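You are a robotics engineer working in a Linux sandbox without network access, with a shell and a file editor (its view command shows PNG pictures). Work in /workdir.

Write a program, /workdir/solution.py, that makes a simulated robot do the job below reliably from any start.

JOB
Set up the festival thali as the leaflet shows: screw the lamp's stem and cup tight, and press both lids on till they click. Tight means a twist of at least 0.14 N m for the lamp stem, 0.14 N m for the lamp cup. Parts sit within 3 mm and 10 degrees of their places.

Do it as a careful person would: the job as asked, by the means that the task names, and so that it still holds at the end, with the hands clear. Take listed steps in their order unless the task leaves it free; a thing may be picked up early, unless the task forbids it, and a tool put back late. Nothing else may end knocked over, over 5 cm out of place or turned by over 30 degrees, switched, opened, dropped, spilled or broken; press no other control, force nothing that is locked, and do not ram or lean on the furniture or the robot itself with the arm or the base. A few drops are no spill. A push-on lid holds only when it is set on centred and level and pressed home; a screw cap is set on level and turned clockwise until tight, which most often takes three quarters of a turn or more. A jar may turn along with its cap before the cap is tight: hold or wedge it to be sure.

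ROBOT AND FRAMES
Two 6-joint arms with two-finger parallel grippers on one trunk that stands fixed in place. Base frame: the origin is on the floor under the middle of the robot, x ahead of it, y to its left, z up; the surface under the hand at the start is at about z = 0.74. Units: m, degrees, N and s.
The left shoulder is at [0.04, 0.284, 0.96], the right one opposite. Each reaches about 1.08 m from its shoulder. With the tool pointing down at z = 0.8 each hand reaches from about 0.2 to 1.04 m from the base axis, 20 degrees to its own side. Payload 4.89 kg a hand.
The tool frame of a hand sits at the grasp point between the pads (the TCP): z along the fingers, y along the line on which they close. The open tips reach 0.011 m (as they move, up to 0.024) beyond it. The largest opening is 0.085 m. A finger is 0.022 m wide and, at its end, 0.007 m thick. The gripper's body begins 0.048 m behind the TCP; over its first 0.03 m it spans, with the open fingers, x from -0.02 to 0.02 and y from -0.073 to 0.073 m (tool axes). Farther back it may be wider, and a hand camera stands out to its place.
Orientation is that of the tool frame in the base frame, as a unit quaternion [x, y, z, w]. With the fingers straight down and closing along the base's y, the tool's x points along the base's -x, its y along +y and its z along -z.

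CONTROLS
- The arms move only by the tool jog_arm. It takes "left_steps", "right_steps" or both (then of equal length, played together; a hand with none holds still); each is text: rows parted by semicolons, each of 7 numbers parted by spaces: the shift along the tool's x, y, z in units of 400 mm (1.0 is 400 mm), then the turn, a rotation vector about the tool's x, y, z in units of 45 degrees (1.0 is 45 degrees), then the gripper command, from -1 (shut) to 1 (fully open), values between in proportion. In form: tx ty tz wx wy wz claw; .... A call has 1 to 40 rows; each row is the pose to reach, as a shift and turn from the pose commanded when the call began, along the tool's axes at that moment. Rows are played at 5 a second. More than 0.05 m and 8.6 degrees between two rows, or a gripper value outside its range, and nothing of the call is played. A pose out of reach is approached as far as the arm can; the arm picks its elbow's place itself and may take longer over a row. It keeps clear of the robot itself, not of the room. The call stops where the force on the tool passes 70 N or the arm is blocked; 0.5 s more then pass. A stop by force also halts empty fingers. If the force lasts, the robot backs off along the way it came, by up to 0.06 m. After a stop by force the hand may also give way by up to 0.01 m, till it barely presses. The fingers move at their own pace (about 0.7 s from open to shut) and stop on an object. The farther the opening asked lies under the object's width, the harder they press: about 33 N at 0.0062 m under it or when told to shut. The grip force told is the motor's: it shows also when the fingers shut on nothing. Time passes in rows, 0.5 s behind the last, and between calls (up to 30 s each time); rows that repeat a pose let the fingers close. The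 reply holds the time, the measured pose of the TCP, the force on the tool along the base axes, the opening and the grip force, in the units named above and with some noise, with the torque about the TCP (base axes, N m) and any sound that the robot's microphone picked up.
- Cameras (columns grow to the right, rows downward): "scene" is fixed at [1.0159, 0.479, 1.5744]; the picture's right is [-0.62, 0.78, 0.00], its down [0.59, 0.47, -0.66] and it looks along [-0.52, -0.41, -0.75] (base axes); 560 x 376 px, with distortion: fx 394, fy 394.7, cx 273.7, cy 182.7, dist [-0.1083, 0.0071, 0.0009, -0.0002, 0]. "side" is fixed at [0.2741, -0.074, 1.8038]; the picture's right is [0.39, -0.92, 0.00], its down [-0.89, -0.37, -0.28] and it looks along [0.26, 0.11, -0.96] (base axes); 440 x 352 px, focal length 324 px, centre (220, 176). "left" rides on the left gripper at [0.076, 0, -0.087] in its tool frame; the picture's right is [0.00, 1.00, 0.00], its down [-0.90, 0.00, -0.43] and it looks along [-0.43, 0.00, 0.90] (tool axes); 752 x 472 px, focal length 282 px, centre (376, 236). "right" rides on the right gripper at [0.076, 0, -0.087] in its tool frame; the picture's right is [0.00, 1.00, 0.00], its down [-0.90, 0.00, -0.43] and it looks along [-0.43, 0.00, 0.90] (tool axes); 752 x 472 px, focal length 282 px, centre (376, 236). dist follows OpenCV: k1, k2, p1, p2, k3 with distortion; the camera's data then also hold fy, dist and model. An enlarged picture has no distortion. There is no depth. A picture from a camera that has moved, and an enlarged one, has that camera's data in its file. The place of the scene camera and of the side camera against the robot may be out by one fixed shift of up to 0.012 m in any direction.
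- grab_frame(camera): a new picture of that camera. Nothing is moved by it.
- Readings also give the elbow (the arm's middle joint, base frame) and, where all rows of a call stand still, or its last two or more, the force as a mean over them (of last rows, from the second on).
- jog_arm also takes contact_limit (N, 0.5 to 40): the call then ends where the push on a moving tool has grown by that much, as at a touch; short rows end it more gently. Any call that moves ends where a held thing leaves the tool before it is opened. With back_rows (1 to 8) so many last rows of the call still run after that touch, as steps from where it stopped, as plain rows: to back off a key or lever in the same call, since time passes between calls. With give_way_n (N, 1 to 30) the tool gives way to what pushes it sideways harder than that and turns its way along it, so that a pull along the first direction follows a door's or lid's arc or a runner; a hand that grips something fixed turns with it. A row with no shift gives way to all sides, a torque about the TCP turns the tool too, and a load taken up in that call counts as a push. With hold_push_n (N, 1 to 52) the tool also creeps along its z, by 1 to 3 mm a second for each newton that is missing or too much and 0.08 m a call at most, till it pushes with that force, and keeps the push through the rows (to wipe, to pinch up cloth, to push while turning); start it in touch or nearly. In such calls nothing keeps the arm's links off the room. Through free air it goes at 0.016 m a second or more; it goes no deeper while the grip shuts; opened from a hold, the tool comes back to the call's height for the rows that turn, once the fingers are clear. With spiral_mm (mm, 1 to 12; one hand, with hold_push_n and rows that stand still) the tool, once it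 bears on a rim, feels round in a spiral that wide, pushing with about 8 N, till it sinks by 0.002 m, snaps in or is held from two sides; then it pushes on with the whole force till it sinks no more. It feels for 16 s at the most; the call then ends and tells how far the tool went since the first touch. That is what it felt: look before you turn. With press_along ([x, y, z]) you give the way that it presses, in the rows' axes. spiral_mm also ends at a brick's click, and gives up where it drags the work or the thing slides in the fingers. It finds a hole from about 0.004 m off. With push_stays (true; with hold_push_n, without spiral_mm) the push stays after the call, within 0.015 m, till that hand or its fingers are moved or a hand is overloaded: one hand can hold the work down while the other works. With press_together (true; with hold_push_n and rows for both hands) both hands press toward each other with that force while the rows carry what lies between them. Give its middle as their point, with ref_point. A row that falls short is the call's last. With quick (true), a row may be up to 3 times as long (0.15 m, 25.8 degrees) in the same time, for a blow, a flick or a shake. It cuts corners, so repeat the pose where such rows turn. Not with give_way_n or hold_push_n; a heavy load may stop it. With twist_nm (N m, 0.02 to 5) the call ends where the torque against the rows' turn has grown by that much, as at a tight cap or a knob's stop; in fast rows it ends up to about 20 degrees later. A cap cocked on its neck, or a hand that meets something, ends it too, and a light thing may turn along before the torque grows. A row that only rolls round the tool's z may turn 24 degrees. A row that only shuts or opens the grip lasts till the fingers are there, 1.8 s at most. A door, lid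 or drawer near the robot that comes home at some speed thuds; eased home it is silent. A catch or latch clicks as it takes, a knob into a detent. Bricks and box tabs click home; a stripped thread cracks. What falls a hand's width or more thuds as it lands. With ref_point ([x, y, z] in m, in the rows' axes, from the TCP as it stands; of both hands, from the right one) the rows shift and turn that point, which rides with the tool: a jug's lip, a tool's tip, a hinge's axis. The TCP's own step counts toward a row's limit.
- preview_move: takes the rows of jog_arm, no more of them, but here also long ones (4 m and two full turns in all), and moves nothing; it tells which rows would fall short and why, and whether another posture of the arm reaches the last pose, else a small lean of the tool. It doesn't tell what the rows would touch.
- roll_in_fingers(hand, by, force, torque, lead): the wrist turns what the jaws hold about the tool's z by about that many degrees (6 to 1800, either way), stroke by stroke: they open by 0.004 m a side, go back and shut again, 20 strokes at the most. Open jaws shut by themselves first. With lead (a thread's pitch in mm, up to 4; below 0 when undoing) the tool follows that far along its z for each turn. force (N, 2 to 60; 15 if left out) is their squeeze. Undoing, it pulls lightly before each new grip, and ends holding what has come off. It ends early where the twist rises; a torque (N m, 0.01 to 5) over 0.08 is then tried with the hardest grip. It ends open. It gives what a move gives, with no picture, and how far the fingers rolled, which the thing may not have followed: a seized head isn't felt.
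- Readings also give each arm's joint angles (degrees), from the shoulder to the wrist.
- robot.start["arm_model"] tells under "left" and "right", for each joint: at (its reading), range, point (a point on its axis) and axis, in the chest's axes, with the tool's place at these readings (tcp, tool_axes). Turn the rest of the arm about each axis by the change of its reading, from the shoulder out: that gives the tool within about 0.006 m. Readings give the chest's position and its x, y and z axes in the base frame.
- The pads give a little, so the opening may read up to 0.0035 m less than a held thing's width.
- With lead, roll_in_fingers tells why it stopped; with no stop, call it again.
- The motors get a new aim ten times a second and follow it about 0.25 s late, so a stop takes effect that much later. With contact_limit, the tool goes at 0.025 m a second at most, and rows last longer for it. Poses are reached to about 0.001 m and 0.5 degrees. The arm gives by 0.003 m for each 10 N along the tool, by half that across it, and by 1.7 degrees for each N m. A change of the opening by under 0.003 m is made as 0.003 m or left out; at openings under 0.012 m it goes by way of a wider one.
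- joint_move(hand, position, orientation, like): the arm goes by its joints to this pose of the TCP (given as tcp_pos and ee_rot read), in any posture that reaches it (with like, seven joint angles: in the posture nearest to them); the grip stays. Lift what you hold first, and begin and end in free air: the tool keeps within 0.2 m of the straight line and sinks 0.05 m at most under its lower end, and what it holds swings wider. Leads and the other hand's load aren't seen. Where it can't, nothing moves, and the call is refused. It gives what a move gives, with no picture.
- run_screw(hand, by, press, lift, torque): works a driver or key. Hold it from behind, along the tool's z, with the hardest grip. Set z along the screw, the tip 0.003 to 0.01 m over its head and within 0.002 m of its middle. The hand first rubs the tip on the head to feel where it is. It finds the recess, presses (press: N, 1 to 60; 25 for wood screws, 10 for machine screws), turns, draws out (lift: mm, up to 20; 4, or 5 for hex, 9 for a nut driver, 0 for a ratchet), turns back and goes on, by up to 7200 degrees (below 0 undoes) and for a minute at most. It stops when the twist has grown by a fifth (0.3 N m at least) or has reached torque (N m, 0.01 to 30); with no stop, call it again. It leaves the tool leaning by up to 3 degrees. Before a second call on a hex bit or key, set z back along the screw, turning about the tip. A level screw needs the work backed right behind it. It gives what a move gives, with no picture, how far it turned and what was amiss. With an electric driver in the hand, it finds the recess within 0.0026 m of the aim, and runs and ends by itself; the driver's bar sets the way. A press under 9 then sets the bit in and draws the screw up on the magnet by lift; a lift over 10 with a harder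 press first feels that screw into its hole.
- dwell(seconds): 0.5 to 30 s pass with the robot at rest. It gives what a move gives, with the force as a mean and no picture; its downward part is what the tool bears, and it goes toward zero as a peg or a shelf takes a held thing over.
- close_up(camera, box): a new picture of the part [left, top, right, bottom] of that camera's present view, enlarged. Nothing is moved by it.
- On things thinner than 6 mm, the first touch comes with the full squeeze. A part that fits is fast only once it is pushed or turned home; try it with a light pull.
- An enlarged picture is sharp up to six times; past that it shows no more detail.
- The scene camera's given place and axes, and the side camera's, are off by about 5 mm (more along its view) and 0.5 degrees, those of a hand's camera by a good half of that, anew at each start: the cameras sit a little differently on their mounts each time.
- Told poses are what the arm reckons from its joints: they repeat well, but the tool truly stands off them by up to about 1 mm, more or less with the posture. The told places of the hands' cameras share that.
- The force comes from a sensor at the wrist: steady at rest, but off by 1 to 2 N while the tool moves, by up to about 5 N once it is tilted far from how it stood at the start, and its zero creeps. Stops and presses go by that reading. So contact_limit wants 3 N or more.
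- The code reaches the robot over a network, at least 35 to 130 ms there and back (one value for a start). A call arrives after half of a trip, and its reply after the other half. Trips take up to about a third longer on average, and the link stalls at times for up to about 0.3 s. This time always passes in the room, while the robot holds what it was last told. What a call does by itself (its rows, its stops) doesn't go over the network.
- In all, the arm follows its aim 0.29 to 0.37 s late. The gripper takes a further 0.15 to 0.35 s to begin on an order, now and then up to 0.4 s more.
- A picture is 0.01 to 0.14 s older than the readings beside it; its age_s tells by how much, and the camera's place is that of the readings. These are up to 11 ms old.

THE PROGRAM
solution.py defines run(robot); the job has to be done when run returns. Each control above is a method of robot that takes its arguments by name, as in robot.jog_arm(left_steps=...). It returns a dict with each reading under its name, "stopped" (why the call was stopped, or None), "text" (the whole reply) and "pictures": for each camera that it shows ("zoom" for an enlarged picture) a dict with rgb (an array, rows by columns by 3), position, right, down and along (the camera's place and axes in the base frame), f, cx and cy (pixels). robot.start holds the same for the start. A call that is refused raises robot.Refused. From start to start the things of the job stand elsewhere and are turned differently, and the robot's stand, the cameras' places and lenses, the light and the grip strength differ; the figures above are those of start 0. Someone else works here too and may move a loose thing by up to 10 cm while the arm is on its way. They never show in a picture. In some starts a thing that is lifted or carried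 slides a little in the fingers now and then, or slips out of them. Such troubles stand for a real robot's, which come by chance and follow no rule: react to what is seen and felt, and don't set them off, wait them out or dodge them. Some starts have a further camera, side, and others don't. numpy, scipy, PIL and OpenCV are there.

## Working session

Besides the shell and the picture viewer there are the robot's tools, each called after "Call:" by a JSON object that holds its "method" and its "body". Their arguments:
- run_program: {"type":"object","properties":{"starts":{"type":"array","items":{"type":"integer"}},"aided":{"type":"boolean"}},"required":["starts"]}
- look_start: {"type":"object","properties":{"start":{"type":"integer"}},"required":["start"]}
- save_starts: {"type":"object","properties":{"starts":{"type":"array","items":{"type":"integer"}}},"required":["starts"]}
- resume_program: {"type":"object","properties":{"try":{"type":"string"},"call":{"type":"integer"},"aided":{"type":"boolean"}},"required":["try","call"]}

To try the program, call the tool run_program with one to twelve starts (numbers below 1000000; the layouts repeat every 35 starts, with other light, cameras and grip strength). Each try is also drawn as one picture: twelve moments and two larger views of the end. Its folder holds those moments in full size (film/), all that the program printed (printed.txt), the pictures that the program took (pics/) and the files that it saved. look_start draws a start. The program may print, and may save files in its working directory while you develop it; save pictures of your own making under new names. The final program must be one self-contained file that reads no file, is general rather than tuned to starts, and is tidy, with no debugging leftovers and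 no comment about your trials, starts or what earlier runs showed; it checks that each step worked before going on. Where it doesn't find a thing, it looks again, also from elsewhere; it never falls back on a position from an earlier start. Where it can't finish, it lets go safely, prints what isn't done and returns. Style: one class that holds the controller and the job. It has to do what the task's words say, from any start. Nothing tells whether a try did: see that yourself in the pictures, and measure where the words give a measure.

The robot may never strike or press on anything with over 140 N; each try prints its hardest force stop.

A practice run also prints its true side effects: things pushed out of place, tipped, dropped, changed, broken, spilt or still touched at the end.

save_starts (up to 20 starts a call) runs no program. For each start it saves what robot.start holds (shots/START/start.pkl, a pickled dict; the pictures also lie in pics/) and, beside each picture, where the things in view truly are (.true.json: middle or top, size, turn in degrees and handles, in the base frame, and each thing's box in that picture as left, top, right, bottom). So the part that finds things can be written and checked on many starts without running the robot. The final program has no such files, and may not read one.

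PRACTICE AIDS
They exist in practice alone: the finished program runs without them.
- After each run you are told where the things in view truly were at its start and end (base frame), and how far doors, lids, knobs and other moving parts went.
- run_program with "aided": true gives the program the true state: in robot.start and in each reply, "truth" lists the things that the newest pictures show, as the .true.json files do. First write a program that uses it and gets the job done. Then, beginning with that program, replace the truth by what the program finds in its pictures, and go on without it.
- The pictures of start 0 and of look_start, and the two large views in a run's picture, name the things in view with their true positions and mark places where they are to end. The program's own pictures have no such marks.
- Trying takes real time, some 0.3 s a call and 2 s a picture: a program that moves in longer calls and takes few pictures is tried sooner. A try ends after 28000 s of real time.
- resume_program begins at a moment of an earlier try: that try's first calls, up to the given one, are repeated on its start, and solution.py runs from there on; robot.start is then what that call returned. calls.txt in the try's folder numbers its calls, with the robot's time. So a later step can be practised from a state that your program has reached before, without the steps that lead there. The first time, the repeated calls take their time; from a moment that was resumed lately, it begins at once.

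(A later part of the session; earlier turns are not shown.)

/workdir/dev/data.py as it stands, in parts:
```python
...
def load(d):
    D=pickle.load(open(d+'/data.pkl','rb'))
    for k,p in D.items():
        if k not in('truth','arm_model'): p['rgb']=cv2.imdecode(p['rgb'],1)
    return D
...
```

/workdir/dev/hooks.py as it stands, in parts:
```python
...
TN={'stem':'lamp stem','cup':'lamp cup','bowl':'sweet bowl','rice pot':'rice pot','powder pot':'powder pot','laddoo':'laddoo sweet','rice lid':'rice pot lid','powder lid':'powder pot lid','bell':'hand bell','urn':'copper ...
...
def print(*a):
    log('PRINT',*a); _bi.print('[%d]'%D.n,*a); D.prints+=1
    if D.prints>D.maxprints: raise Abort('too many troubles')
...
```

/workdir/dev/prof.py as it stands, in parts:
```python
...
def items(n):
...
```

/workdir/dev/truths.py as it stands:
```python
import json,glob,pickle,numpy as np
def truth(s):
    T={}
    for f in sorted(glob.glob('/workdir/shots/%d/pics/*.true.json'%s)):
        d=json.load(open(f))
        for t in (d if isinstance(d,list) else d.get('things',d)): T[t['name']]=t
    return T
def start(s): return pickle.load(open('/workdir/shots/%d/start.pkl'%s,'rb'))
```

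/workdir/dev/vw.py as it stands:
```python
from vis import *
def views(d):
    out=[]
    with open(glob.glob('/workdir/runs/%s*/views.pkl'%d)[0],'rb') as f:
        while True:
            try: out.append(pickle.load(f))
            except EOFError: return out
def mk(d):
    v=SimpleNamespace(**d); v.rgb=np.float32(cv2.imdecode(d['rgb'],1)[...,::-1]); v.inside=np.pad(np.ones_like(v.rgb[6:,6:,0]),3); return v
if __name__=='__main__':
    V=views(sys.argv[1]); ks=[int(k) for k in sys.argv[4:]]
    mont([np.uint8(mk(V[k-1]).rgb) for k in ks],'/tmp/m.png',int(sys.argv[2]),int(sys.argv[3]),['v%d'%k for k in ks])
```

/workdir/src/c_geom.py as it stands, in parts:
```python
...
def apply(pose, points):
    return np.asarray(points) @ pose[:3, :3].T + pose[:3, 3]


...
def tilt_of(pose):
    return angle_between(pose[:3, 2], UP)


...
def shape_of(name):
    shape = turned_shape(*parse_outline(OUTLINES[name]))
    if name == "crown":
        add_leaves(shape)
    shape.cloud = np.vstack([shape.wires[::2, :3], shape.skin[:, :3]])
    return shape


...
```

```bash
cd /workdir; awk '$1>=70 && $1<=460' runs/018_start56/log.txt | grep -v " rec .*UNSURE" | cut -c1-170 | sed 's/stopped in row/row/; s/the force on the tool changed by as much as was asked; the/TOUCH/' | sed -n 30,260p
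```

```text
 115  160   36     plate [685.2 119.6 753.4] yaw -0.10 tilt 0.00 s0.62
 117  162   36     jog {'contact_limit': 4} [599.1 119.7 804.7] F [-0.2, 0.7, -2.5] w 0.0281 29.7 | row 18 (left hand): the force on the tool changed by as muc
 117  166   36   lowered [-0.1 -0.1 -0.4] True
 117  166   36 screw left
 122  173   36   torque 0.020 twist -168
 123  175   36   closed 0.0275 30.3 for 27.7
 124  175   36     jog {'twist_nm': 0.1} [598.9 119.3 803.3] F [0.1, 0.9, 0.0] w 0.0275 30.4 |  | 
 130  192   36   torque 0.005 twist -168
 131  194   36   closed 0.0275 29.7 for 27.7
 132  194   36     jog {'twist_nm': 0.1} [599.3 120.  803.2] F [0.0, 0.3, 0.0] w 0.0275 29.6 |  | 
 136  207   36   torque 0.035 twist -168
 137  209   36   closed 0.0281 30.5 for 27.7
 138  209   36     jog {'twist_nm': 0.1} [599.6 119.7 801.4] F [-0.8, 0.5, 0.1] w 0.0281 29.8 |  | 
 144  225   36   torque 0.000 twist -168
 145  227   36   closed 0.0275 29.9 for 27.7
 146  227   36     jog {'twist_nm': 0.1} [599.6 119.6 800.4] F [0.0, 0.6, 0.1] w 0.0275 29.6 |  | 
 152  244   36   torque 0.000 twist -168
 153  246   36   closed 0.0281 29.2 for 27.7
 154  246   36     jog {'twist_nm': 0.1} [599.5 119.9 800. ] F [0.0, 0.2, -0.2] w 0.0281 29.4 | row 21 (left hand): the torque grew by the amount asked; the co
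 156  256   36   torque 0.140 twist 73
 158  259   36   torque 0.150 twist 75
 160  261   36   torque 0.190 twist 78
 162  263   36   torque 0.220 twist 81
 164  266   36   torque 0.255 twist 84
 167  270   36 confirm left stem
 171  277   37     plate [685.4 119.3 753.5] yaw 0.02 tilt 0.00 s0.73
 171  277   37     fol stem v62 e0.67 p1.40 ev1.15 sure 3 [599.5 119.3 784. ] tilt 0 err [ 0.5 -0.7  0. ] true tilt 0
 171  277   37   SEATED stem [-0.1  0.1  0.5] tilt 0.0
 171  277   37 install left cup
 171  277   37 survey left left (0, 0)
 173  281   37 inspect left cup
 177  288   38     rec cup v65 e0.71 p1.02 ev1.40 sure 4 [718.6 600.8 749.3] tilt 0 err [ 0.6 -0.2 -0.7] true tilt 0
 177  288   38   grip lean 0 slope 0.00 w 47.6 open 66 twist 27 phi 0 rest None
 182  295   38     fol cup v66 e0.85 p1.56 ev1.96 sure 3 [718.6 601.  748.9] tilt 0 err [ 0.6  0.  -1.1] true tilt 0
 183  295   38     jog {'contact_limit': 5} [718.1 600.7 769.6] F [0.0, 0.0, 0.2] w 0.0664 0.1 |  | 
 187  303   38   closed 0.0476 30.1 for 47.6
 188  303   38     fol cup v67 e0.79 p1.52 ev1.69 sure 6 [718.7 600.7 747.9] tilt 1 err [ 0.7  0.7 -2.1] true tilt 0
 188  303   38   held [-0.1  0.1 30.4] lean 0.8 bias -1.1
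 188  303   38 seat left
 191  310   39     fol cup v68 e0.62 p1.46 ev1.26 sure 3 [600.4 119.  837.3] tilt 0 err [ 1.4  0.  -1.7] true tilt 1
 191  310   39   held [-0.3 -0.2 30.8] lean 0.8 bias -1.1
 192  310   39     plate [685.4 119.3 753.2] yaw 0.05 tilt 0.00 s0.68
 195  313   39     jog {'contact_limit': 4} [599.4 119.  840.1] F [-0.9, -0.2, 0.5] w 0.0476 29.9 | row 18 (left hand): the force on the tool changed by as muc
 195  317   39   lowered [-0.3 -0.6 -0.5] True
 195  317   39 screw left
 201  325   39   torque 0.015 twist -168
 202  327   39   closed 0.0481 30.0 for 47.6
 203  327   39     jog {'twist_nm': 0.1} [599.5 119.  839.4] F [-0.4, 0.4, 0.2] w 0.0476 29.9 |  | 
 209  343   39   torque 0.025 twist -168
 210  345   39   closed 0.0481 29.2 for 47.6
 211  345   39     jog {'twist_nm': 0.1} [599.5 119.3 837.8] F [0.3, 0.1, 0.2] w 0.0481 30.2 |  | 
 217  360   39   torque 0.010 twist -168
 218  362   39   closed 0.0481 30.0 for 47.6
 219  362   39     jog {'twist_nm': 0.1} [600.  119.6 838. ] F [0.5, 3.0, 0.2] w 0.0481 29.9 |  | 
 225  378   39   torque 0.010 twist -168
 226  379   39   closed 0.0473 30.0 for 47.6
 227  379   39     jog {'twist_nm': 0.1} [599.7 119.1 836.9] F [-2.4, 2.5, 0.5] w 0.0473 30.3 |  | 
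 233  395   39   torque 0.005 twist -168
 234  397   39   closed 0.0481 29.6 for 47.6
 235  397   39     jog {'twist_nm': 0.1} [599.2 117.9 835.9] F [1.6, 0.4, -0.2] w 0.0481 29.5 | row 22 (left hand): the torque grew by the amount asked; the co
 237  406   39   torque 0.175 twist 73
 239  408   39   torque 0.185 twist 76
 241  411   39   torque 0.225 twist 79
 243  413   39   torque 0.235 twist 82
 246  418   39 confirm left cup
 250  424   40     plate [685.1 118.8 753.8] yaw 0.23 tilt 0.00 s0.71
 250  424   40     fol cup v71 e0.60 p1.59 ev1.35 sure 3 [599.2 118.6 815.6] tilt 0 err [ 0.2 -0.4 -0.4] true tilt 0
 250  424   40   SEATED cup [-0.2  0.1  0.1] tilt 0.0
 250  424   40 install left bowl
 250  424   40 survey left left (0, 0)
 252  428   40 inspect left bowl
 256  435   41     rec bowl v74 e0.80 p1.81 ev2.44 sure 4 [750.5 492.  760.4] tilt 0 err [ 0.5 -0.   0.4] true tilt 0
 256  435   41   grip lean 0 slope 0.00 w 55.0 open 73 twist 17 phi 0 rest None
 261  442   41     fol bowl v75 e0.88 p1.71 ev2.47 sure 3 [750.6 492.1 759.8] tilt 0 err [ 0.6  0.1 -0.2] true tilt 0
 262  442   41     jog {'contact_limit': 5} [750.8 491.6 781. ] F [0.1, 0.1, 0.4] w 0.0731 0.1 |  | 
 266  450   41   closed 0.0545 29.9 for 55.0
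 267  450   41     fol bowl v76 e0.80 p1.66 ev2.15 sure 3 [750.5 492.6 759.5] tilt 0 err [ 0.5 -0.4 -1.5] true tilt 0
 267  450   41   held [ 1.  -0.5 32.5] lean 0.4 bias -0.7
 267  450   41 seat left
 270  457   42     fol bowl v77 e0.75 p1.65 ev1.99 sure 6 [728.9  45.1 783.6] tilt 1 err [ 0.9  0.1 -1.4] true tilt 1
 270  457   42   held [ 0.9 -0.1 32.5] lean 0.2 bias -0.7
 271  457   42     plate [685.5 119.  753.3] yaw 0.24 tilt 0.00 s0.80
 274  460   42     jog {'contact_limit': 4} [730.   44.5 790.6] F [-0.5, 0.7, 0.4] w 0.0545 30.0 | row 14 (left hand): the force on the tool changed by as much
 275  463   42     jog {'hold_push_n': 8, 'spiral_mm': 3} [728.3  43.2 785.5] F [-0.2, -0.2, 0.0] w 0.0545 29.8 | row 3 (left hand): it sank and bears again, o
 275  472   42   lowered [-1.4 -1.2 -0.3] True
 278  477   42 confirm left bowl
 282  483   43     plate [685.  117.9 753.3] yaw -0.20 tilt 0.00 s0.82
 282  483   43     fol bowl v80 e0.64 p1.79 ev1.93 sure 3 [728.1  43.7 765.3] tilt 0 err [ 0.1 -0.3  0.3] true tilt 0
 282  483   43   SEATED bowl [-0.4  0.3  0.8] tilt 0.0
 282  483   43 install left rice pot
 282  483   43 survey left left (0, 0)
 284  488   43 inspect left rice pot
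 288  495   44     rec rice pot v83 e0.61 p1.44 ev1.15 sure 4 [793.5 309.8 765.3] tilt 0 err [ 0.5 -0.2  0.3] true tilt 0
 288  495   44   grip lean 0 slope 0.00 w 39.6 open 58 twist 2 phi 0 rest None
 291  500   44     fol rice pot v84 e0.75 p1.09 ev1.28 sure 3 [793.4 310.1 764.5] tilt 0 err [ 0.4  0.1 -0.5] true tilt 0
 292  500   44     jog {'contact_limit': 5} [793.2 310.  781.4] F [-0.3, 0.0, 0.5] w 0.058 0.0 |  | 
 296  508   44   closed 0.04 29.8 for 39.6
 297  508   44     fol rice pot v85 e0.73 p1.29 ev1.21 sure 6 [793.8 309.7 764. ] tilt 0 err [ 0.8 -0.3 -1. ] true tilt 0
 297  508   44   held [ 0.4 -0.4 32.8] lean 0.5 bias -1.2
 297  508   44 seat left
 299  512   44     fol rice pot v86 e0.65 p0.06 ev0.56 UNSURE 3 [641.7  44.2 788.7] tilt 0 err [ 0.7  0.2 -1.3] true tilt 0
 299  512   44 PRINT install rice pot: it is not seen clearly in the fingers
 299  512   44 let_go_safely left
 299  512   44 set_aside left
 301  516   45     fol rice pot v87 e0.67 p1.04 ev1.03 sure 3 [575.3 299.8 778.7] tilt 0 err [ 0.3 -0.2 -1.3] true tilt 1
 301  516   45   held [ 0.6 -0.3 32.8] lean 0.5 bias -1.2
 302  518   45 put_down_here left
 303  518   45     jog {'contact_limit': 4} [575.2 299.6 789. ] F [-0.3, 0.1, 0.3] w 0.04 29.7 |  | 
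 304  519   45     jog {'contact_limit': 4} [575.2 299.8 781.4] F [-0.4, -0.2, 0.6] w 0.04 29.2 | row 12 (left hand): the force on the tool changed by as much 
 309  529   45 install left rice pot
 309  529   45 survey left left (0, 0)
 311  532   45 inspect left rice pot
 315  540   46     rec rice pot v90 e0.61 p1.58 ev1.20 sure 4 [575.7 299.2 764.5] tilt 0 err [ 0.7 -0.8 -0.5] true tilt 0
 315  540   46   grip lean 0 slope 0.00 w 39.6 open 58 twist -28 phi 0 rest None
 320  548   46     fol rice pot v91 e0.69 p0.92 ev1.03 sure 3 [575.9 299.6 764.4] tilt 0 err [ 0.9 -0.4 -0.6] true tilt 0
 321  548   46     jog {'contact_limit': 5} [575.8 298.9 781.5] F [0.1, -0.1, 0.1] w 0.0571 0.1 |  | 
 325  555   46   closed 0.0397 29.5 for 39.6
 326  555   46     fol rice pot v92 e0.69 p0.89 ev1.00 sure 3 [575.6 299.9 764.2] tilt 0 err [ 0.6 -0.1 -0.8] true tilt 0
 326  555   46   held [ 0.9  0.3 33.3] lean 0.5 bias -0.4
 326  555   46 seat left
 328  559   47     fol rice pot v93 e0.69 p0.04 ev0.63 UNSURE 3 [641.3  42.8 781.8] tilt 0 err [ 0.3 -0.2 -1.2] true tilt 0
 328  559   47 PRINT install rice pot: it is not seen clearly in the fingers
 328  559   47 let_go_safely left
 328  559   47 set_aside left
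 330  564   47     fol rice pot v94 e0.66 p0.93 ev0.93 sure 3 [555.3 299.6 774.7] tilt 0 err [ 0.3 -0.4 -1.3] true tilt 1
 330  564   47   held [ 0.6  0.  38.1] lean 0.5 bias -0.4
 331  566   47 put_down_here left
 332  566   47     jog {'contact_limit': 4} [555.6 300.3 786.5] F [-0.1, 0.3, 0.1] w 0.0391 29.6 | row 14 (left hand): the force on the tool changed by as much
 337  577   47 install left rice pot
 337  577   47 survey left left (0, 0)
 339  579   47 inspect left rice pot
 343  587   48     rec rice pot v97 e0.62 p1.19 ev1.08 sure 4 [555.7 299.3 764.5] tilt 0 err [ 0.7 -0.7 -0.5] true tilt 0
 343  587   48   grip lean 0 slope 0.00 w 39.6 open 58 twist 62 phi 0 rest None
 348  595   48     fol rice pot v98 e0.71 p1.46 ev1.30 sure 3 [555.5 299.6 764.4] tilt 0 err [ 0.5 -0.4 -0.6] true tilt 0
 349  595   48     jog {'contact_limit': 5} [556.1 299.  781.6] F [0.2, 0.6, 0.1] w 0.058 0.0 |  | 
 353  602   48   closed 0.0391 30.1 for 39.6
 354  602   48     fol rice pot v99 e0.72 p1.29 ev1.20 sure 3 [555.5 299.2 763.9] tilt 0 err [ 0.5 -0.8 -1.1] true tilt 0
 354  602   48   held [-0.4  0.  32.4] lean 0.3 bias -0.4
 354  602   48 seat left
 356  607   49     fol rice pot v100 e0.68 p0.08 ev0.61 UNSURE 3 [642.2  43.4 788.3] tilt 0 err [ 0.2 -0.6 -0.7] true tilt 0
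 356  607   49 PRINT install rice pot: it is not seen clearly in the fingers
 356  607   49 let_go_safely left
 356  607   49 set_aside left
 358  612   49     fol rice pot v101 e0.68 p1.20 ev1.04 sure 6 [594.7 339.2 779.6] tilt 1 err [ 0.7  0.2 -1.4] true tilt 1
 358  612   49   held [-0.1 -0.3 32.4] lean 0.4 bias -0.4
 359  613   49 put_down_here left
 360  613   49     jog {'contact_limit': 4} [594.6 339.2 788.6] F [-0.3, 0.1, -0.5] w 0.0391 29.7 |  | 
 361  615   49     jog {'contact_limit': 4} [594.5 339.  780.6] F [-0.4, 0.2, 0.6] w 0.0391 29.3 | row 11 (left hand): the force on the tool changed by as much
 366  625   49 install left rice pot
 366  625   49 survey left left (0, 0)
 368  628   50 inspect left rice pot
 372  635   50     rec rice pot v104 e0.62 p1.13 ev1.06 sure 4 [594.9 338.7 764.2] tilt 0 err [ 0.9 -0.3 -0.8] true tilt 0
 372  635   50   grip lean 0 slope 0.00 w 39.6 open 58 twist 81 phi 0 rest None
 378  645   51     fol rice pot v105 e0.70 p1.42 ev1.25 sure 3 [594.5 339.2 764.2] tilt 0 err [ 0.5  0.2 -0.8] true tilt 0
 379  645   51     jog {'contact_limit': 5} [595.5 338.7 780.1] F [-0.1, 0.2, 0.3] w 0.058 0.0 |  | 
 383  653   51   closed 0.04 29.6 for 39.6
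 384  653   51     fol rice pot v106 e0.72 p1.18 ev1.20 sure 3 [595.4 339.4 764. ] tilt 0 err [ 0.4  0.4 -1. ] true tilt 0
 384  653   51   held [-0.6  0.  32.4] lean 0.3 bias 0.2
 384  653   51 seat left
 386  658   51     fol rice pot v107 e0.66 p0.35 ev0.67 sure 6 [642.6  43.5 790.2] tilt 1 err [ 0.6 -0.5 -0.8] true tilt 0
 386  658   51   held [-0.3 -0.2 32.4] lean 0.2 bias 0.2
 387  658   51     plate [684.1 118.2 753.3] yaw -0.11 tilt 0.00 s0.75
 390  661   51     jog {'contact_limit': 4} [641.1  43.9 785.3] F [0.2, 0.3, 0.7] w 0.04 29.6 | row 19 (left hand): the force on the tool changed by as much as
 390  666   51   lowered [ 0.2 -0.1 -0.4] True
 393  670   51 confirm left rice pot
 397  676   52     plate [684.7 118.  753.5] yaw -0.13 tilt 0.00 s0.77
 397  676   52     fol rice pot v110 e0.67 p0.66 ev0.90 sure 3 [641.4  43.6 770.1] tilt 0 err [ 0.4 -0.4  0.1] true tilt 0
 397  676   52   SEATED rice pot [ 0.1 -0.1  0.5] tilt 0.0
 397  676   52 install left powder pot
 397  676   52 survey left right (0, 0)
 400  683   53 inspect right powder pot
 404  690   53     rec powder pot v113 e0.69 p1.38 ev1.34 sure 4 [ 673.6 -230.   765.1] tilt 0 err [0.6 0.  0.1] true tilt 0
 404  690   53   grip lean 0 slope 0.00 w 39.6 open 58 twist 5 phi 0 rest None
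 409  697   54     fol powder pot v114 e0.76 p1.35 ev1.40 sure 3 [ 673.8 -230.1  764.4] tilt 0 err [ 0.8 -0.1 -0.6] true tilt 0
 410  697   54     jog {'contact_limit': 5} [ 673.1 -230.3  781.3] F [0.1, 0.0, -0.7] w 0.058 0.0 |  | 
 414  704   54   closed 0.04 29.9 for 39.6
 415  704   54     fol powder pot v115 e0.73 p1.22 ev1.24 sure 3 [ 674.1 -230.5  764.3] tilt 0 err [ 1.1 -0.5 -0.7] true tilt 0
 415  704   54   held [-0.7 -0.4 33.6] lean 0.3 bias -1.0
 415  704   54 seat right
 418  711   54     fol powder pot v116 e0.66 p0.54 ev0.79 sure 3 [642.3 193.2 786.9] tilt 0 err [ 1.3  0.2 -1.1] true tilt 0
 418  711   54   held [-0.2 -0.5 34.4] lean 0.3 bias -1.0
 419  711   54     plate [684.5 119.3 753.7] yaw 0.15 tilt 0.00 s0.52
 423  715   54     jog {'contact_limit': 4} [640.7 194.  787.8] F [-0.2, 0.5, -0.6] w 0.04 29.5 | row 19 (right hand): the force on the tool changed by as much
 423  719   54   lowered [-0.1  0.3 -0.3] True
 426  724   54 confirm right powder pot
 430  730   55     plate [684.6 119.3 753.8] yaw 0.03 tilt 0.00 s0.60
 430  730   55     fol powder pot v119 e0.61 p0.69 ev0.72 sure 6 [641.4 193.7 770.1] tilt 3 err [ 0.4 -0.3  0.1] true tilt 0
 430  730   55   SEATED powder pot [ 0.8 -0.5  0.3] tilt 2.6
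 430  730   55 install right laddoo
 430  730   55 survey right right (0, 0)
 432  735   56 inspect right laddoo
 436  742   56     rec laddoo v122 e0.66 p1.59 ev0.95 sure 4 [ 584.8 -349.   757.9] tilt 0 err [ 0.8 -0.  -0.1] true tilt 0
 436  742   56   grip lean 0 slope 0.00 w 35.4 open 53 twist -7 phi 0 rest None
 441  749   56     fol laddoo v123 e0.81 p1.57 ev1.06 sure 6 [ 585.5 -349.1  756.6] tilt 29 err [ 1.5 -0.1 -1.4] true tilt 0
 442  749   56     jog {'contact_limit': 5} [ 585.1 -348.6  777.9] F [0.3, 0.4, -1.0] w 0.0531 0.0 |  | 
 447  758   56   closed 0.0351 4.1 for 35.4
 448  758   56     fol laddoo v124 e0.94 p1.80 ev1.18 sure 6 [ 585.3 -349.   756.9] tilt 34 err [ 1.3  0.  -1.1] true tilt 0
 448  758   56   held [-9.2 -0.2 35.4] lean 33.8 bias -1.1
 448  758   56 seat right
 451  764   57     fol laddoo v125 e0.93 p1.81 ev1.21 sure 3 [728.4  45.1 807.8] tilt 0 err [ 0.4  0.1 -1.2] true tilt 34
 451  764   57   held [-9.5 -0.2 35.5] lean 33.8 bias -1.1
 452  764   57     plate [684.5 118.9 753.8] yaw 0.09 tilt 0.00 s0.58
 452  764   57 PRINT install laddoo: it has slid in the fingers
 452  764   57 let_go_safely right
 452  764   57 set_aside right
 454  769   57     fol laddoo v127 e0.90 p1.78 ev1.15 sure 3 [ 554.5 -159.9  782.6] tilt 0 err [ 0.5  0.1 -1.4] true tilt 34
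 454  769   57   held [-8.8  0.1 34.8] lean 33.8 bias -1.1
 455  770   57 put_down_here right
 456  770   57     jog {'contact_limit': 4} [ 566.8 -159.6  790.9] F [0.3, 0.8, 0.5] w 0.0351 3.6 |  | 
 457  772   57     jog {'contact_limit': 4} [ 567.  -159.2  786.3] F [0.0, 1.3, 0.7] w 0.0351 3.7 | row 8 (right hand): the force on the tool changed by as muc
```

```bash
cd /workdir/dev && python3 vw.py 018_start56 4 480 85 86 109 110 116 119 121 122 123 124 125 126; awk '$1>=70' ../runs/018_start37/log.txt | grep -v " rec .*UNSURE" | cut -c1-150 | grep -v "torque\|twist_nm" | sed -n 1,75p
```

```text
  70   96   41 install right stem
  70   96   41 survey right left (0, 0)
  73  110   42 inspect left stem
  77  118   43     rec stem v51 e0.66 p1.51 ev1.19 sure 6 [446.9 296.3 763.6] tilt 99 err [-0.1  0.3 -0.4] true tilt 99
  77  118   43   grip None
  77  118   44   grip lean 39 slope 0.00 w 27.7 open 46 twist -114 phi 60 rest 0
  82  128   44     fol stem v52 e0.74 p1.51 ev1.20 sure 3 [447.2 297.5 763.2] tilt 99 err [ 0.2  1.5 -0.8] true tilt 99
  83  128   44     jog {'contact_limit': 5} [446.4 282.1 777.2] F [0.0, -0.4, -0.6] w 0.0464 0.0 |  | 
  87  136   44   closed 0.0275 29.7 for 27.7
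  88  136   44     fol stem v53 e0.39 p0.70 ev0.16 UNSURE 3 [447.1 299.9 762.8] tilt 99 err [ 0.1  3.9 -1.2] true tilt 99
  88  136   44 PRINT install stem: it is not seen clearly in the fingers
  88  136   44 let_go_safely left
  88  136   44 set_aside left
  91  144   44     fol stem v54 e0.73 p1.81 ev1.15 sure 6 [444.2 379.2 794. ] tilt 5 err [-0.8 -0.8 -0. ] true tilt 4
  91  144   44   held [-26.2  -0.2  37.3] lean 54.6 bias 0.0
  92  146   44 put_down_here left
  93  146   44     jog {'contact_limit': 4} [454.7 385.1 799.4] F [1.5, 0.4, 1.0] w 0.0275 29.3 |  | 
  94  147   44     jog {'contact_limit': 4} [454.5 385.2 792.4] F [1.8, 0.6, 2.3] w 0.0275 29.5 | stopped in row 10 (left hand): the force on the tool
  99  158   44 install left stem
  99  158   44 survey left left (0, 0)
 101  162   45 inspect left stem
 105  169   46     rec stem v57 e0.67 p1.58 ev1.33 sure 4 [442.7 378.5 777.7] tilt 0 err [ 0.7  0.5 -1.3] true tilt 0
 105  169   46   grip lean 0 slope 0.00 w 27.7 open 46 twist -1 phi 0 rest None
 110  177   46     fol stem v58 e0.78 p1.79 ev1.64 sure 3 [442.5 378.4 777.8] tilt 0 err [ 0.5  0.4 -1.2] true tilt 0
 111  177   46     jog {'contact_limit': 5} [443.4 378.6 795.2] F [0.2, 0.0, 0.8] w 0.0461 0.0 |  | 
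 115  186   46   closed 0.0275 30.1 for 27.7
 116  186   46     fol stem v59 e0.75 p1.77 ev1.46 sure 3 [442.6 378.4 777.5] tilt 0 err [ 0.6  0.4 -1.5] true tilt 0
 116  186   46   held [ 0.9 -0.1 47.7] lean 0.2 bias -0.2
 116  186   46 seat left
 118  192   46     fol stem v60 e0.76 p1.22 ev1.22 sure 6 [447.   20.6 807. ] tilt 2 err [ 0.   0.6 -1. ] true tilt 3
 118  192   46   held [ 2.3  0.  47.1] lean 2.3 bias -0.2
 119  192   47     plate [534.7  20.5 753.4] yaw 0.14 tilt 0.00 s0.73
 121  194   47     jog {'contact_limit': 4} [448.9  19.6 804.3] F [0.6, -0.3, -1.8] w 0.0275 30.0 | stopped in row 18 (left hand): the force on the to
 121  198   47   lowered [-0.1 -0.3 -0.7] True
 121  198   47 screw left
 128  210   47   closed 0.0275 30.1 for 27.7
 136  228   47   closed 0.0281 30.1 for 27.7
 144  251   47   closed 0.0275 29.3 for 27.7
 152  271   47   closed 0.0281 29.7 for 27.7
 160  289   47   closed 0.0275 29.6 for 27.7
 172  311   47 confirm left stem
 176  318   47     plate [534.2  20.3 753.5] yaw 0.06 tilt 0.00 s0.77
 176  318   48     fol stem v63 e0.65 p1.55 ev1.17 sure 3 [448.5  20.1 783.3] tilt 0 err [ 0.5  0.1 -0.7] true tilt 0
 176  318   48   SEATED stem [ 0.1  0.4 -0.2] tilt 0.0
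 176  318   48 install left cup
 176  318   48 survey left left (0, 0)
 178  322   48 inspect left cup
 182  330   49     rec cup v66 e0.70 p0.87 ev0.44 sure 6 [525.4 305.1 757.2] tilt 1 err [ 0.4  0.1 -0.8] true tilt 0
 182  330   49   grip None
 182  330   51   grip None
 182  330   51 PRINT install cup: no grip is clear
 182  330   51 let_go_safely left
 184  336   51 install left cup
 184  336   51 survey left left (0, 0)
 186  339   51 inspect left cup
 190  347   52     fol cup v69 e0.78 p-0.02 ev0.73 UNSURE 3 [525.4 305.1 757.2] tilt 1 err [ 0.4  0.1 -0.8] true tilt 0
 190  347   52 PRINT install cup: it is not where it was
 190  347   52 let_go_safely left
 192  351   52 install left cup
 192  351   52 survey left left (0, 0)
 198  354   53     rec cup v74 e0.97 p1.81 ev1.11 sure 6 [520.8 309.  772.5] tilt 130 err [-4.2  4.  14.5] true tilt 0
 206  354   53 survey left right (0, 0)
 225  360   54 search_plate right cup
 253  371   62 survey right left (0.13, 0.1)
 257  389   63     rec cup v127 e0.57 p1.77 ev1.07 sure 4 [525.7 306.1 758.2] tilt 0 err [0.7 1.1 0.2] true tilt 0
 257  389   63 inspect left cup
 261  397   64     rec cup v129 e0.68 p0.74 ev0.79 sure 4 [525.3 304.9 757.4] tilt 0 err [ 0.3 -0.1 -0.6] true tilt 0
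 261  397   64   grip None
 261  397   66   grip lean 10 slope 0.00 w 47.6 open 66 twist 29 phi 10 rest 0
 264  406   66     fol cup v130 e0.00 p0.00 ev0.04 UNSURE 3 [524.8 305.7 763.9] tilt 0 err [-0.2  0.7  5.9] true tilt 0
 264  406   66 PRINT install cup: it has moved
 264  406   66 let_go_safely left
 266  410   66 install left cup
 266  410   66 survey left left (0, 0)
 268  413   67 inspect left cup
```

View /tmp/m.png

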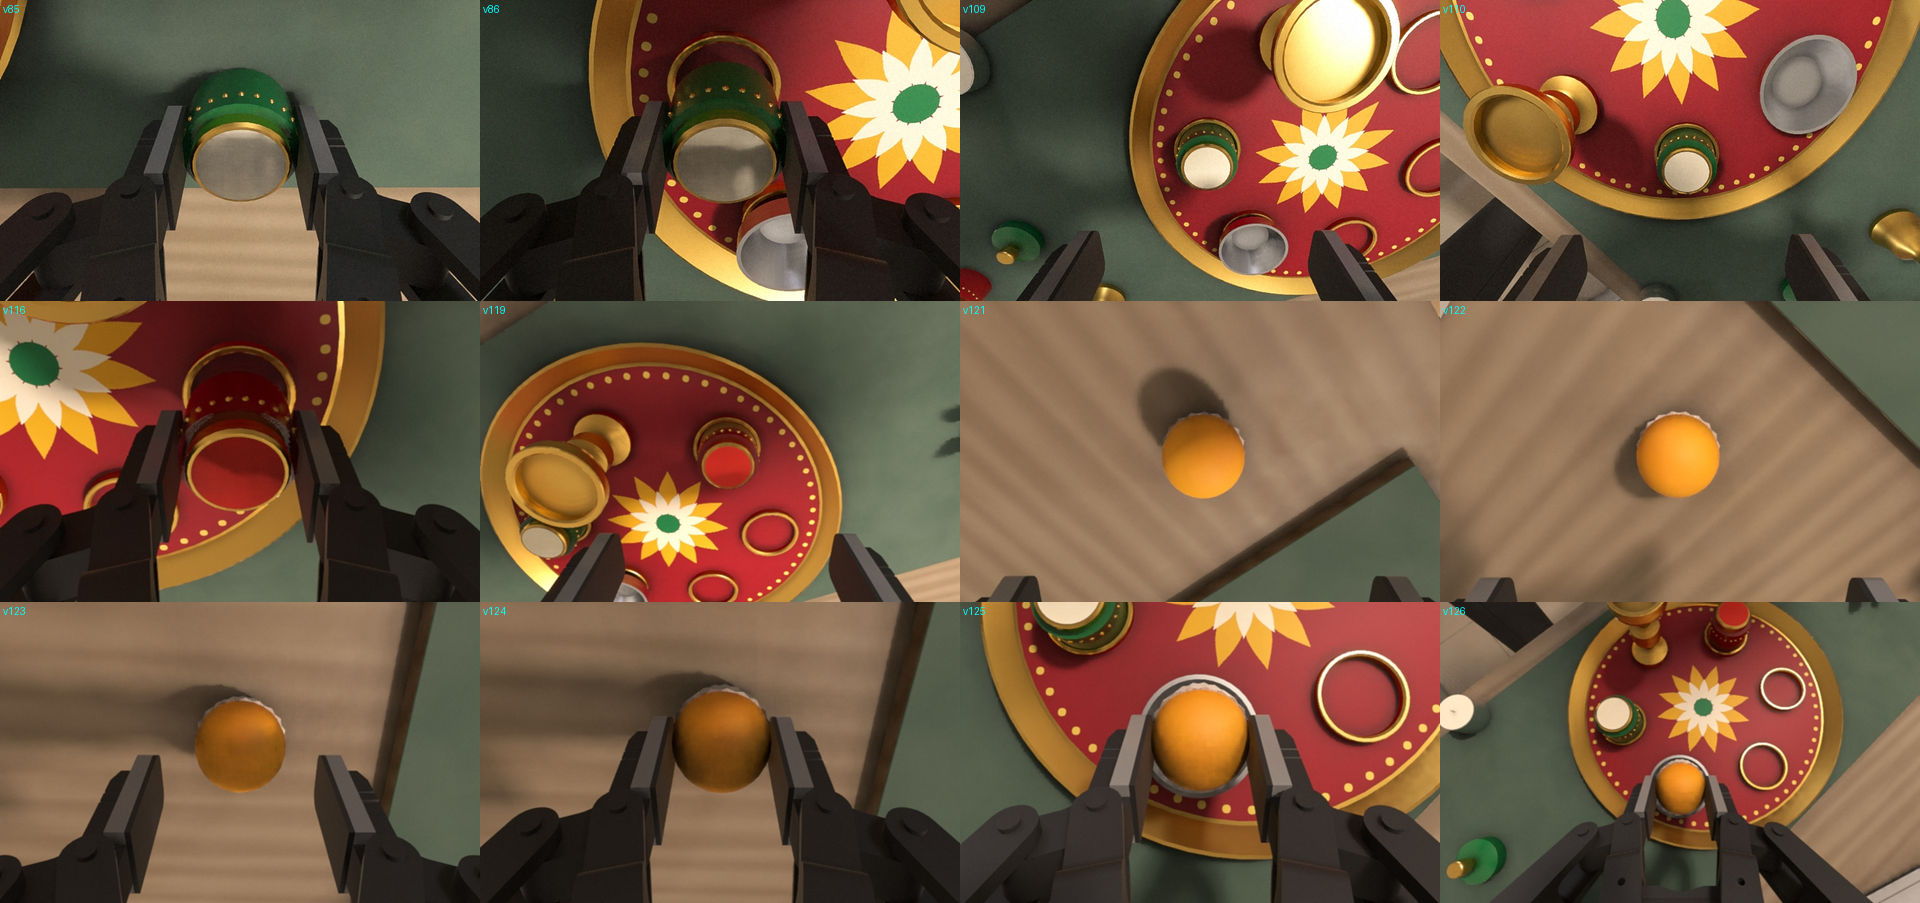

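```bash
cd /workdir/dev && awk '$1<=70' ../runs/018_start37/log.txt | grep " rec .* sure" | cut -c1-130; cat > st.py <<'E'
from vw import *
def states(d):
    out=[]
    with open(glob.glob('/workdir/runs/%s*/states.pkl'%d)[0],'rb') as f:
        while True:
            try: out.append(pickle.load(f))
            except EOFError: return out
if __name__=='__main__':
    np.set_printoptions(precision=1,suppress=True)
    V=views(sys.argv[1]); v=V[int(sys.argv[2])-1]
    for n,p in v['loose'].items():
        m=apply(p,shape_of(n).middle); t=v['truth'].get(TN[n])
        print(n,m*1e3,round(tilt_of(p)),None if t is None else ((m-t['centre'])*1e3,t['tilt']))
E
python3 st.py 018_start37 66; python3 vw.py 018_start37 4 480 52 53 65 66 68 69 74 130; python3 - <<'E'
from truths import *
for n in ('laddoo sweet','tea light','rice pot lid','powder pot lid','lamp cup','sweet bowl','rice pot','powder pot','copper urn','hand bell','model coconut','leaf crown'):
    print(n,{s:truth(s)[n]['tilt'] for s in range(35) if n in truth(s) and truth(s)[n]['tilt']>2})
E
```

```text
  36   62    5     rec stem v16 e0.52 p1.78 ev0.85 sure 6 [530.4 310.  774.9] tilt 148 err [83.4 14.  10.9] true tilt 99
  36   62    5     rec cup v16 e0.67 p1.78 ev1.77 sure 4 [525.3 305.9 758.2] tilt 0 err [0.3 0.9 0.2] true tilt 0
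  36   62    6     rec laddoo v16 e0.60 p0.39 ev0.50 sure 4 [525.5 307.5 766.1] tilt 0 err [ 95.5 612.5  -0.9] true tilt 0
  36   62    7     rec bell v16 e0.72 p1.78 ev1.18 sure 6 [518.6 305.9 784.4] tilt 161 err [-91.4 658.9  -2.6] true tilt 0
  37   62    7     rec powder lid v17 e0.83 p1.55 ev1.57 sure 4 [636.2 336.  761.2] tilt 0 err [ 0.2  1.  -0.8] true tilt 0
  38   62    8     rec stem v18 e0.72 p1.71 ev1.49 sure 6 [447.5 296.4 762.9] tilt 99 err [ 0.5  0.4 -1.1] true tilt 99
  39   62   11     rec bowl v19 e0.75 p1.81 ev2.30 sure 4 [441.7 226.6 759.5] tilt 0 err [ 0.7  0.6 -0.5] true tilt 0
  40   62   13     rec crown v20 e0.70 p1.81 ev1.62 sure 6 [344.4 347.2 761.3] tilt 50 err [ 1.4  3.2 -0.7] true tilt 49
  41   62   15     rec rice pot v21 e0.75 p1.41 ev1.48 sure 6 [350.7 414.  760.6] tilt 18 err [ 0.7  0.  -0.4] true tilt 18
  41   62   15     rec laddoo v21 e0.60 p0.52 ev0.44 sure 6 [347.  417.3 757. ] tilt 167 err [-83.  722.3 -10. ] true tilt 0
  41   62   15     rec rice lid v21 e0.63 p0.15 ev0.47 sure 6 [351.3 414.7 752.9] tilt 148 err [-286.7  571.7   -9.1] true tilt 0
  41   62   16     rec tea light v21 e0.71 p0.26 ev0.59 sure 6 [346.5 414.5 752.3] tilt 18 err [-30.5 844.5   4.3] true tilt 0
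  45   62   22     rec rice pot v25 e0.72 p1.36 ev1.38 sure 6 [350.7 414.  760.6] tilt 18 err [ 0.7  0.  -0.4] true tilt 18
  45   62   23     rec rice lid v25 e0.61 p0.27 ev0.49 sure 6 [351.  415.4 752.9] tilt 149 err [-287.   572.4   -9.1] true tilt 0
  45   62   24     rec tea light v25 e0.70 p0.39 ev0.61 sure 6 [346.2 414.9 751.5] tilt 15 err [-30.8 844.9   3.5] true tilt 0
  47   62   27     rec bowl v27 e0.75 p1.81 ev2.30 sure 4 [441.8 226.6 759.5] tilt 0 err [ 0.8  0.6 -0.5] true tilt 0
  50   62   30     rec tea light v30 e0.42 p1.81 ev0.29 sure 6 [288.9 169.6 759. ] tilt 101 err [-88.1 599.6  11. ] true tilt 0
  51   62   31     rec stem v31 e0.72 p1.69 ev1.47 sure 6 [447.4 296.5 762.9] tilt 99 err [ 0.4  0.5 -1.1] true tilt 99
  55   96   34     rec laddoo v33 e0.80 p1.56 ev1.21 sure 4 [ 429.7 -303.6  766.2] tilt 0 err [-0.3  1.4 -0.8] true tilt 0
  56   96   34     rec powder pot v34 e0.78 p1.48 ev1.68 sure 4 [ 527.4 -264.1  764.5] tilt 0 err [-0.6  0.9 -0.5] true tilt 0
  58   96   36     rec urn v36 e0.80 p1.47 ev2.41 sure 6 [ 706.6 -247.1  771.9] tilt 15 err [-0.4  0.9 -1.1] true tilt 16
  59   96   37     rec rice lid v37 e0.88 p1.36 ev1.59 sure 4 [ 637.5 -156.1  761.2] tilt 0 err [-0.5  0.9 -0.8] true tilt 0
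  60   96   37     rec coconut v38 e0.86 p1.79 ev1.32 sure 4 [ 540.7 -186.   774.5] tilt 0 err [-0.3  1.  -0.5] true tilt 0
  62   96   38     rec laddoo v40 e0.45 p1.80 ev0.59 sure 6 [ 376.7 -428.5  757.3] tilt 172 err [ -53.3 -123.5   -9.7] true tilt 0
  62   96   38     rec tea light v40 e0.96 p1.55 ev1.42 sure 6 [ 376.7 -429.5  748.2] tilt 174 err [-0.3  0.5  0.2] true tilt 0
  64   96   39     rec tea light v42 e0.71 p1.56 ev0.74 sure 6 [ 308.7 -496.9  759.2] tilt 102 err [-68.3 -66.9  11.2] true tilt 0
  65   96   40     rec tea light v43 e0.61 p1.69 ev0.59 sure 6 [ 296.9 -496.9  759.1] tilt 102 err [-80.1 -66.9  11.1] true tilt 0
bowl [441.7 226.6 759.5] 0 (array([ 0.7,  0.6, -0.5]), 0)
cup [525.3 305.9 758.2] 0 (array([0.3, 0.9, 0.2]), 0)
crown [344.4 347.2 761.3] 50 (array([ 1.4,  3.2, -0.7]), 49)
powder lid [636.2 336.  761.2] 0 (array([ 0.2,  1. , -0.8]), 0)
rice pot [350.7 414.  760.6] 18 (array([ 0.7,  0. , -0.4]), 18)
bell [518.6 305.9 784.4] 161 (array([-91.4, 658.9,  -2.6]), 0)
tea light [ 376.7 -429.5  748.2] 174 (array([-0.3,  0.5,  0.2]), 0)
urn [ 706.6 -247.1  771.9] 15 (array([-0.4,  0.9, -1.1]), 15)
powder pot [ 527.4 -264.1  764.5] 0 (array([-0.6,  0.9, -0.5]), 0)
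rice lid [ 637.5 -156.1  761.2] 0 (array([-0.5,  0.9, -0.8]), 0)
coconut [ 540.7 -186.   774.5] 0 (array([-0.3,  1. , -0.5]), 0)
laddoo [ 429.7 -303.6  766.2] 0 (array([-0.3,  1.4, -0.8]), 0)
laddoo sweet {9: 151}
tea light {0: 24, 3: 20, 4: 16, 9: 16, 10: 18, 13: 16, 14: 24, 19: 22, 22: 18, 25: 16, 26: 17, 27: 29, 29: 24}
rice pot lid {3: 17, 4: 24, 5: 26, 7: 18, 10: 23, 22: 17, 23: 13, 27: 18, 30: 20}
powder pot lid {5: 21, 6: 19, 7: 15, 14: 17, 17: 15, 18: 15, 23: 16, 26: 20, 34: 20}
lamp cup {4: 12, 22: 25, 28: 27, 30: 18, 32: 38}
sweet bowl {1: 29, 4: 20, 5: 27, 14: 20, 15: 30, 18: 19, 28: 28, 31: 15, 33: 19}
rice pot {0: 15, 1: 15, 2: 18, 3: 28, 4: 17, 6: 17, 7: 15, 11: 20, 16: 14, 17: 18, 23: 19, 27: 15, 29: 24, 31: 21, 33: 20}
powder pot {24: 17, 26: 28, 29: 17, 30: 16, 31: 16, 34: 19}
copper urn {2: 16}
hand bell {0: 17, 12: 20, 25: 21, 26: 23, 27: 15, 28: 15, 32: 15, 34: 101}
model coconut {3: 82, 13: 82}
leaf crown {2: 49, 10: 37, 12: 33, 28: 48}
```

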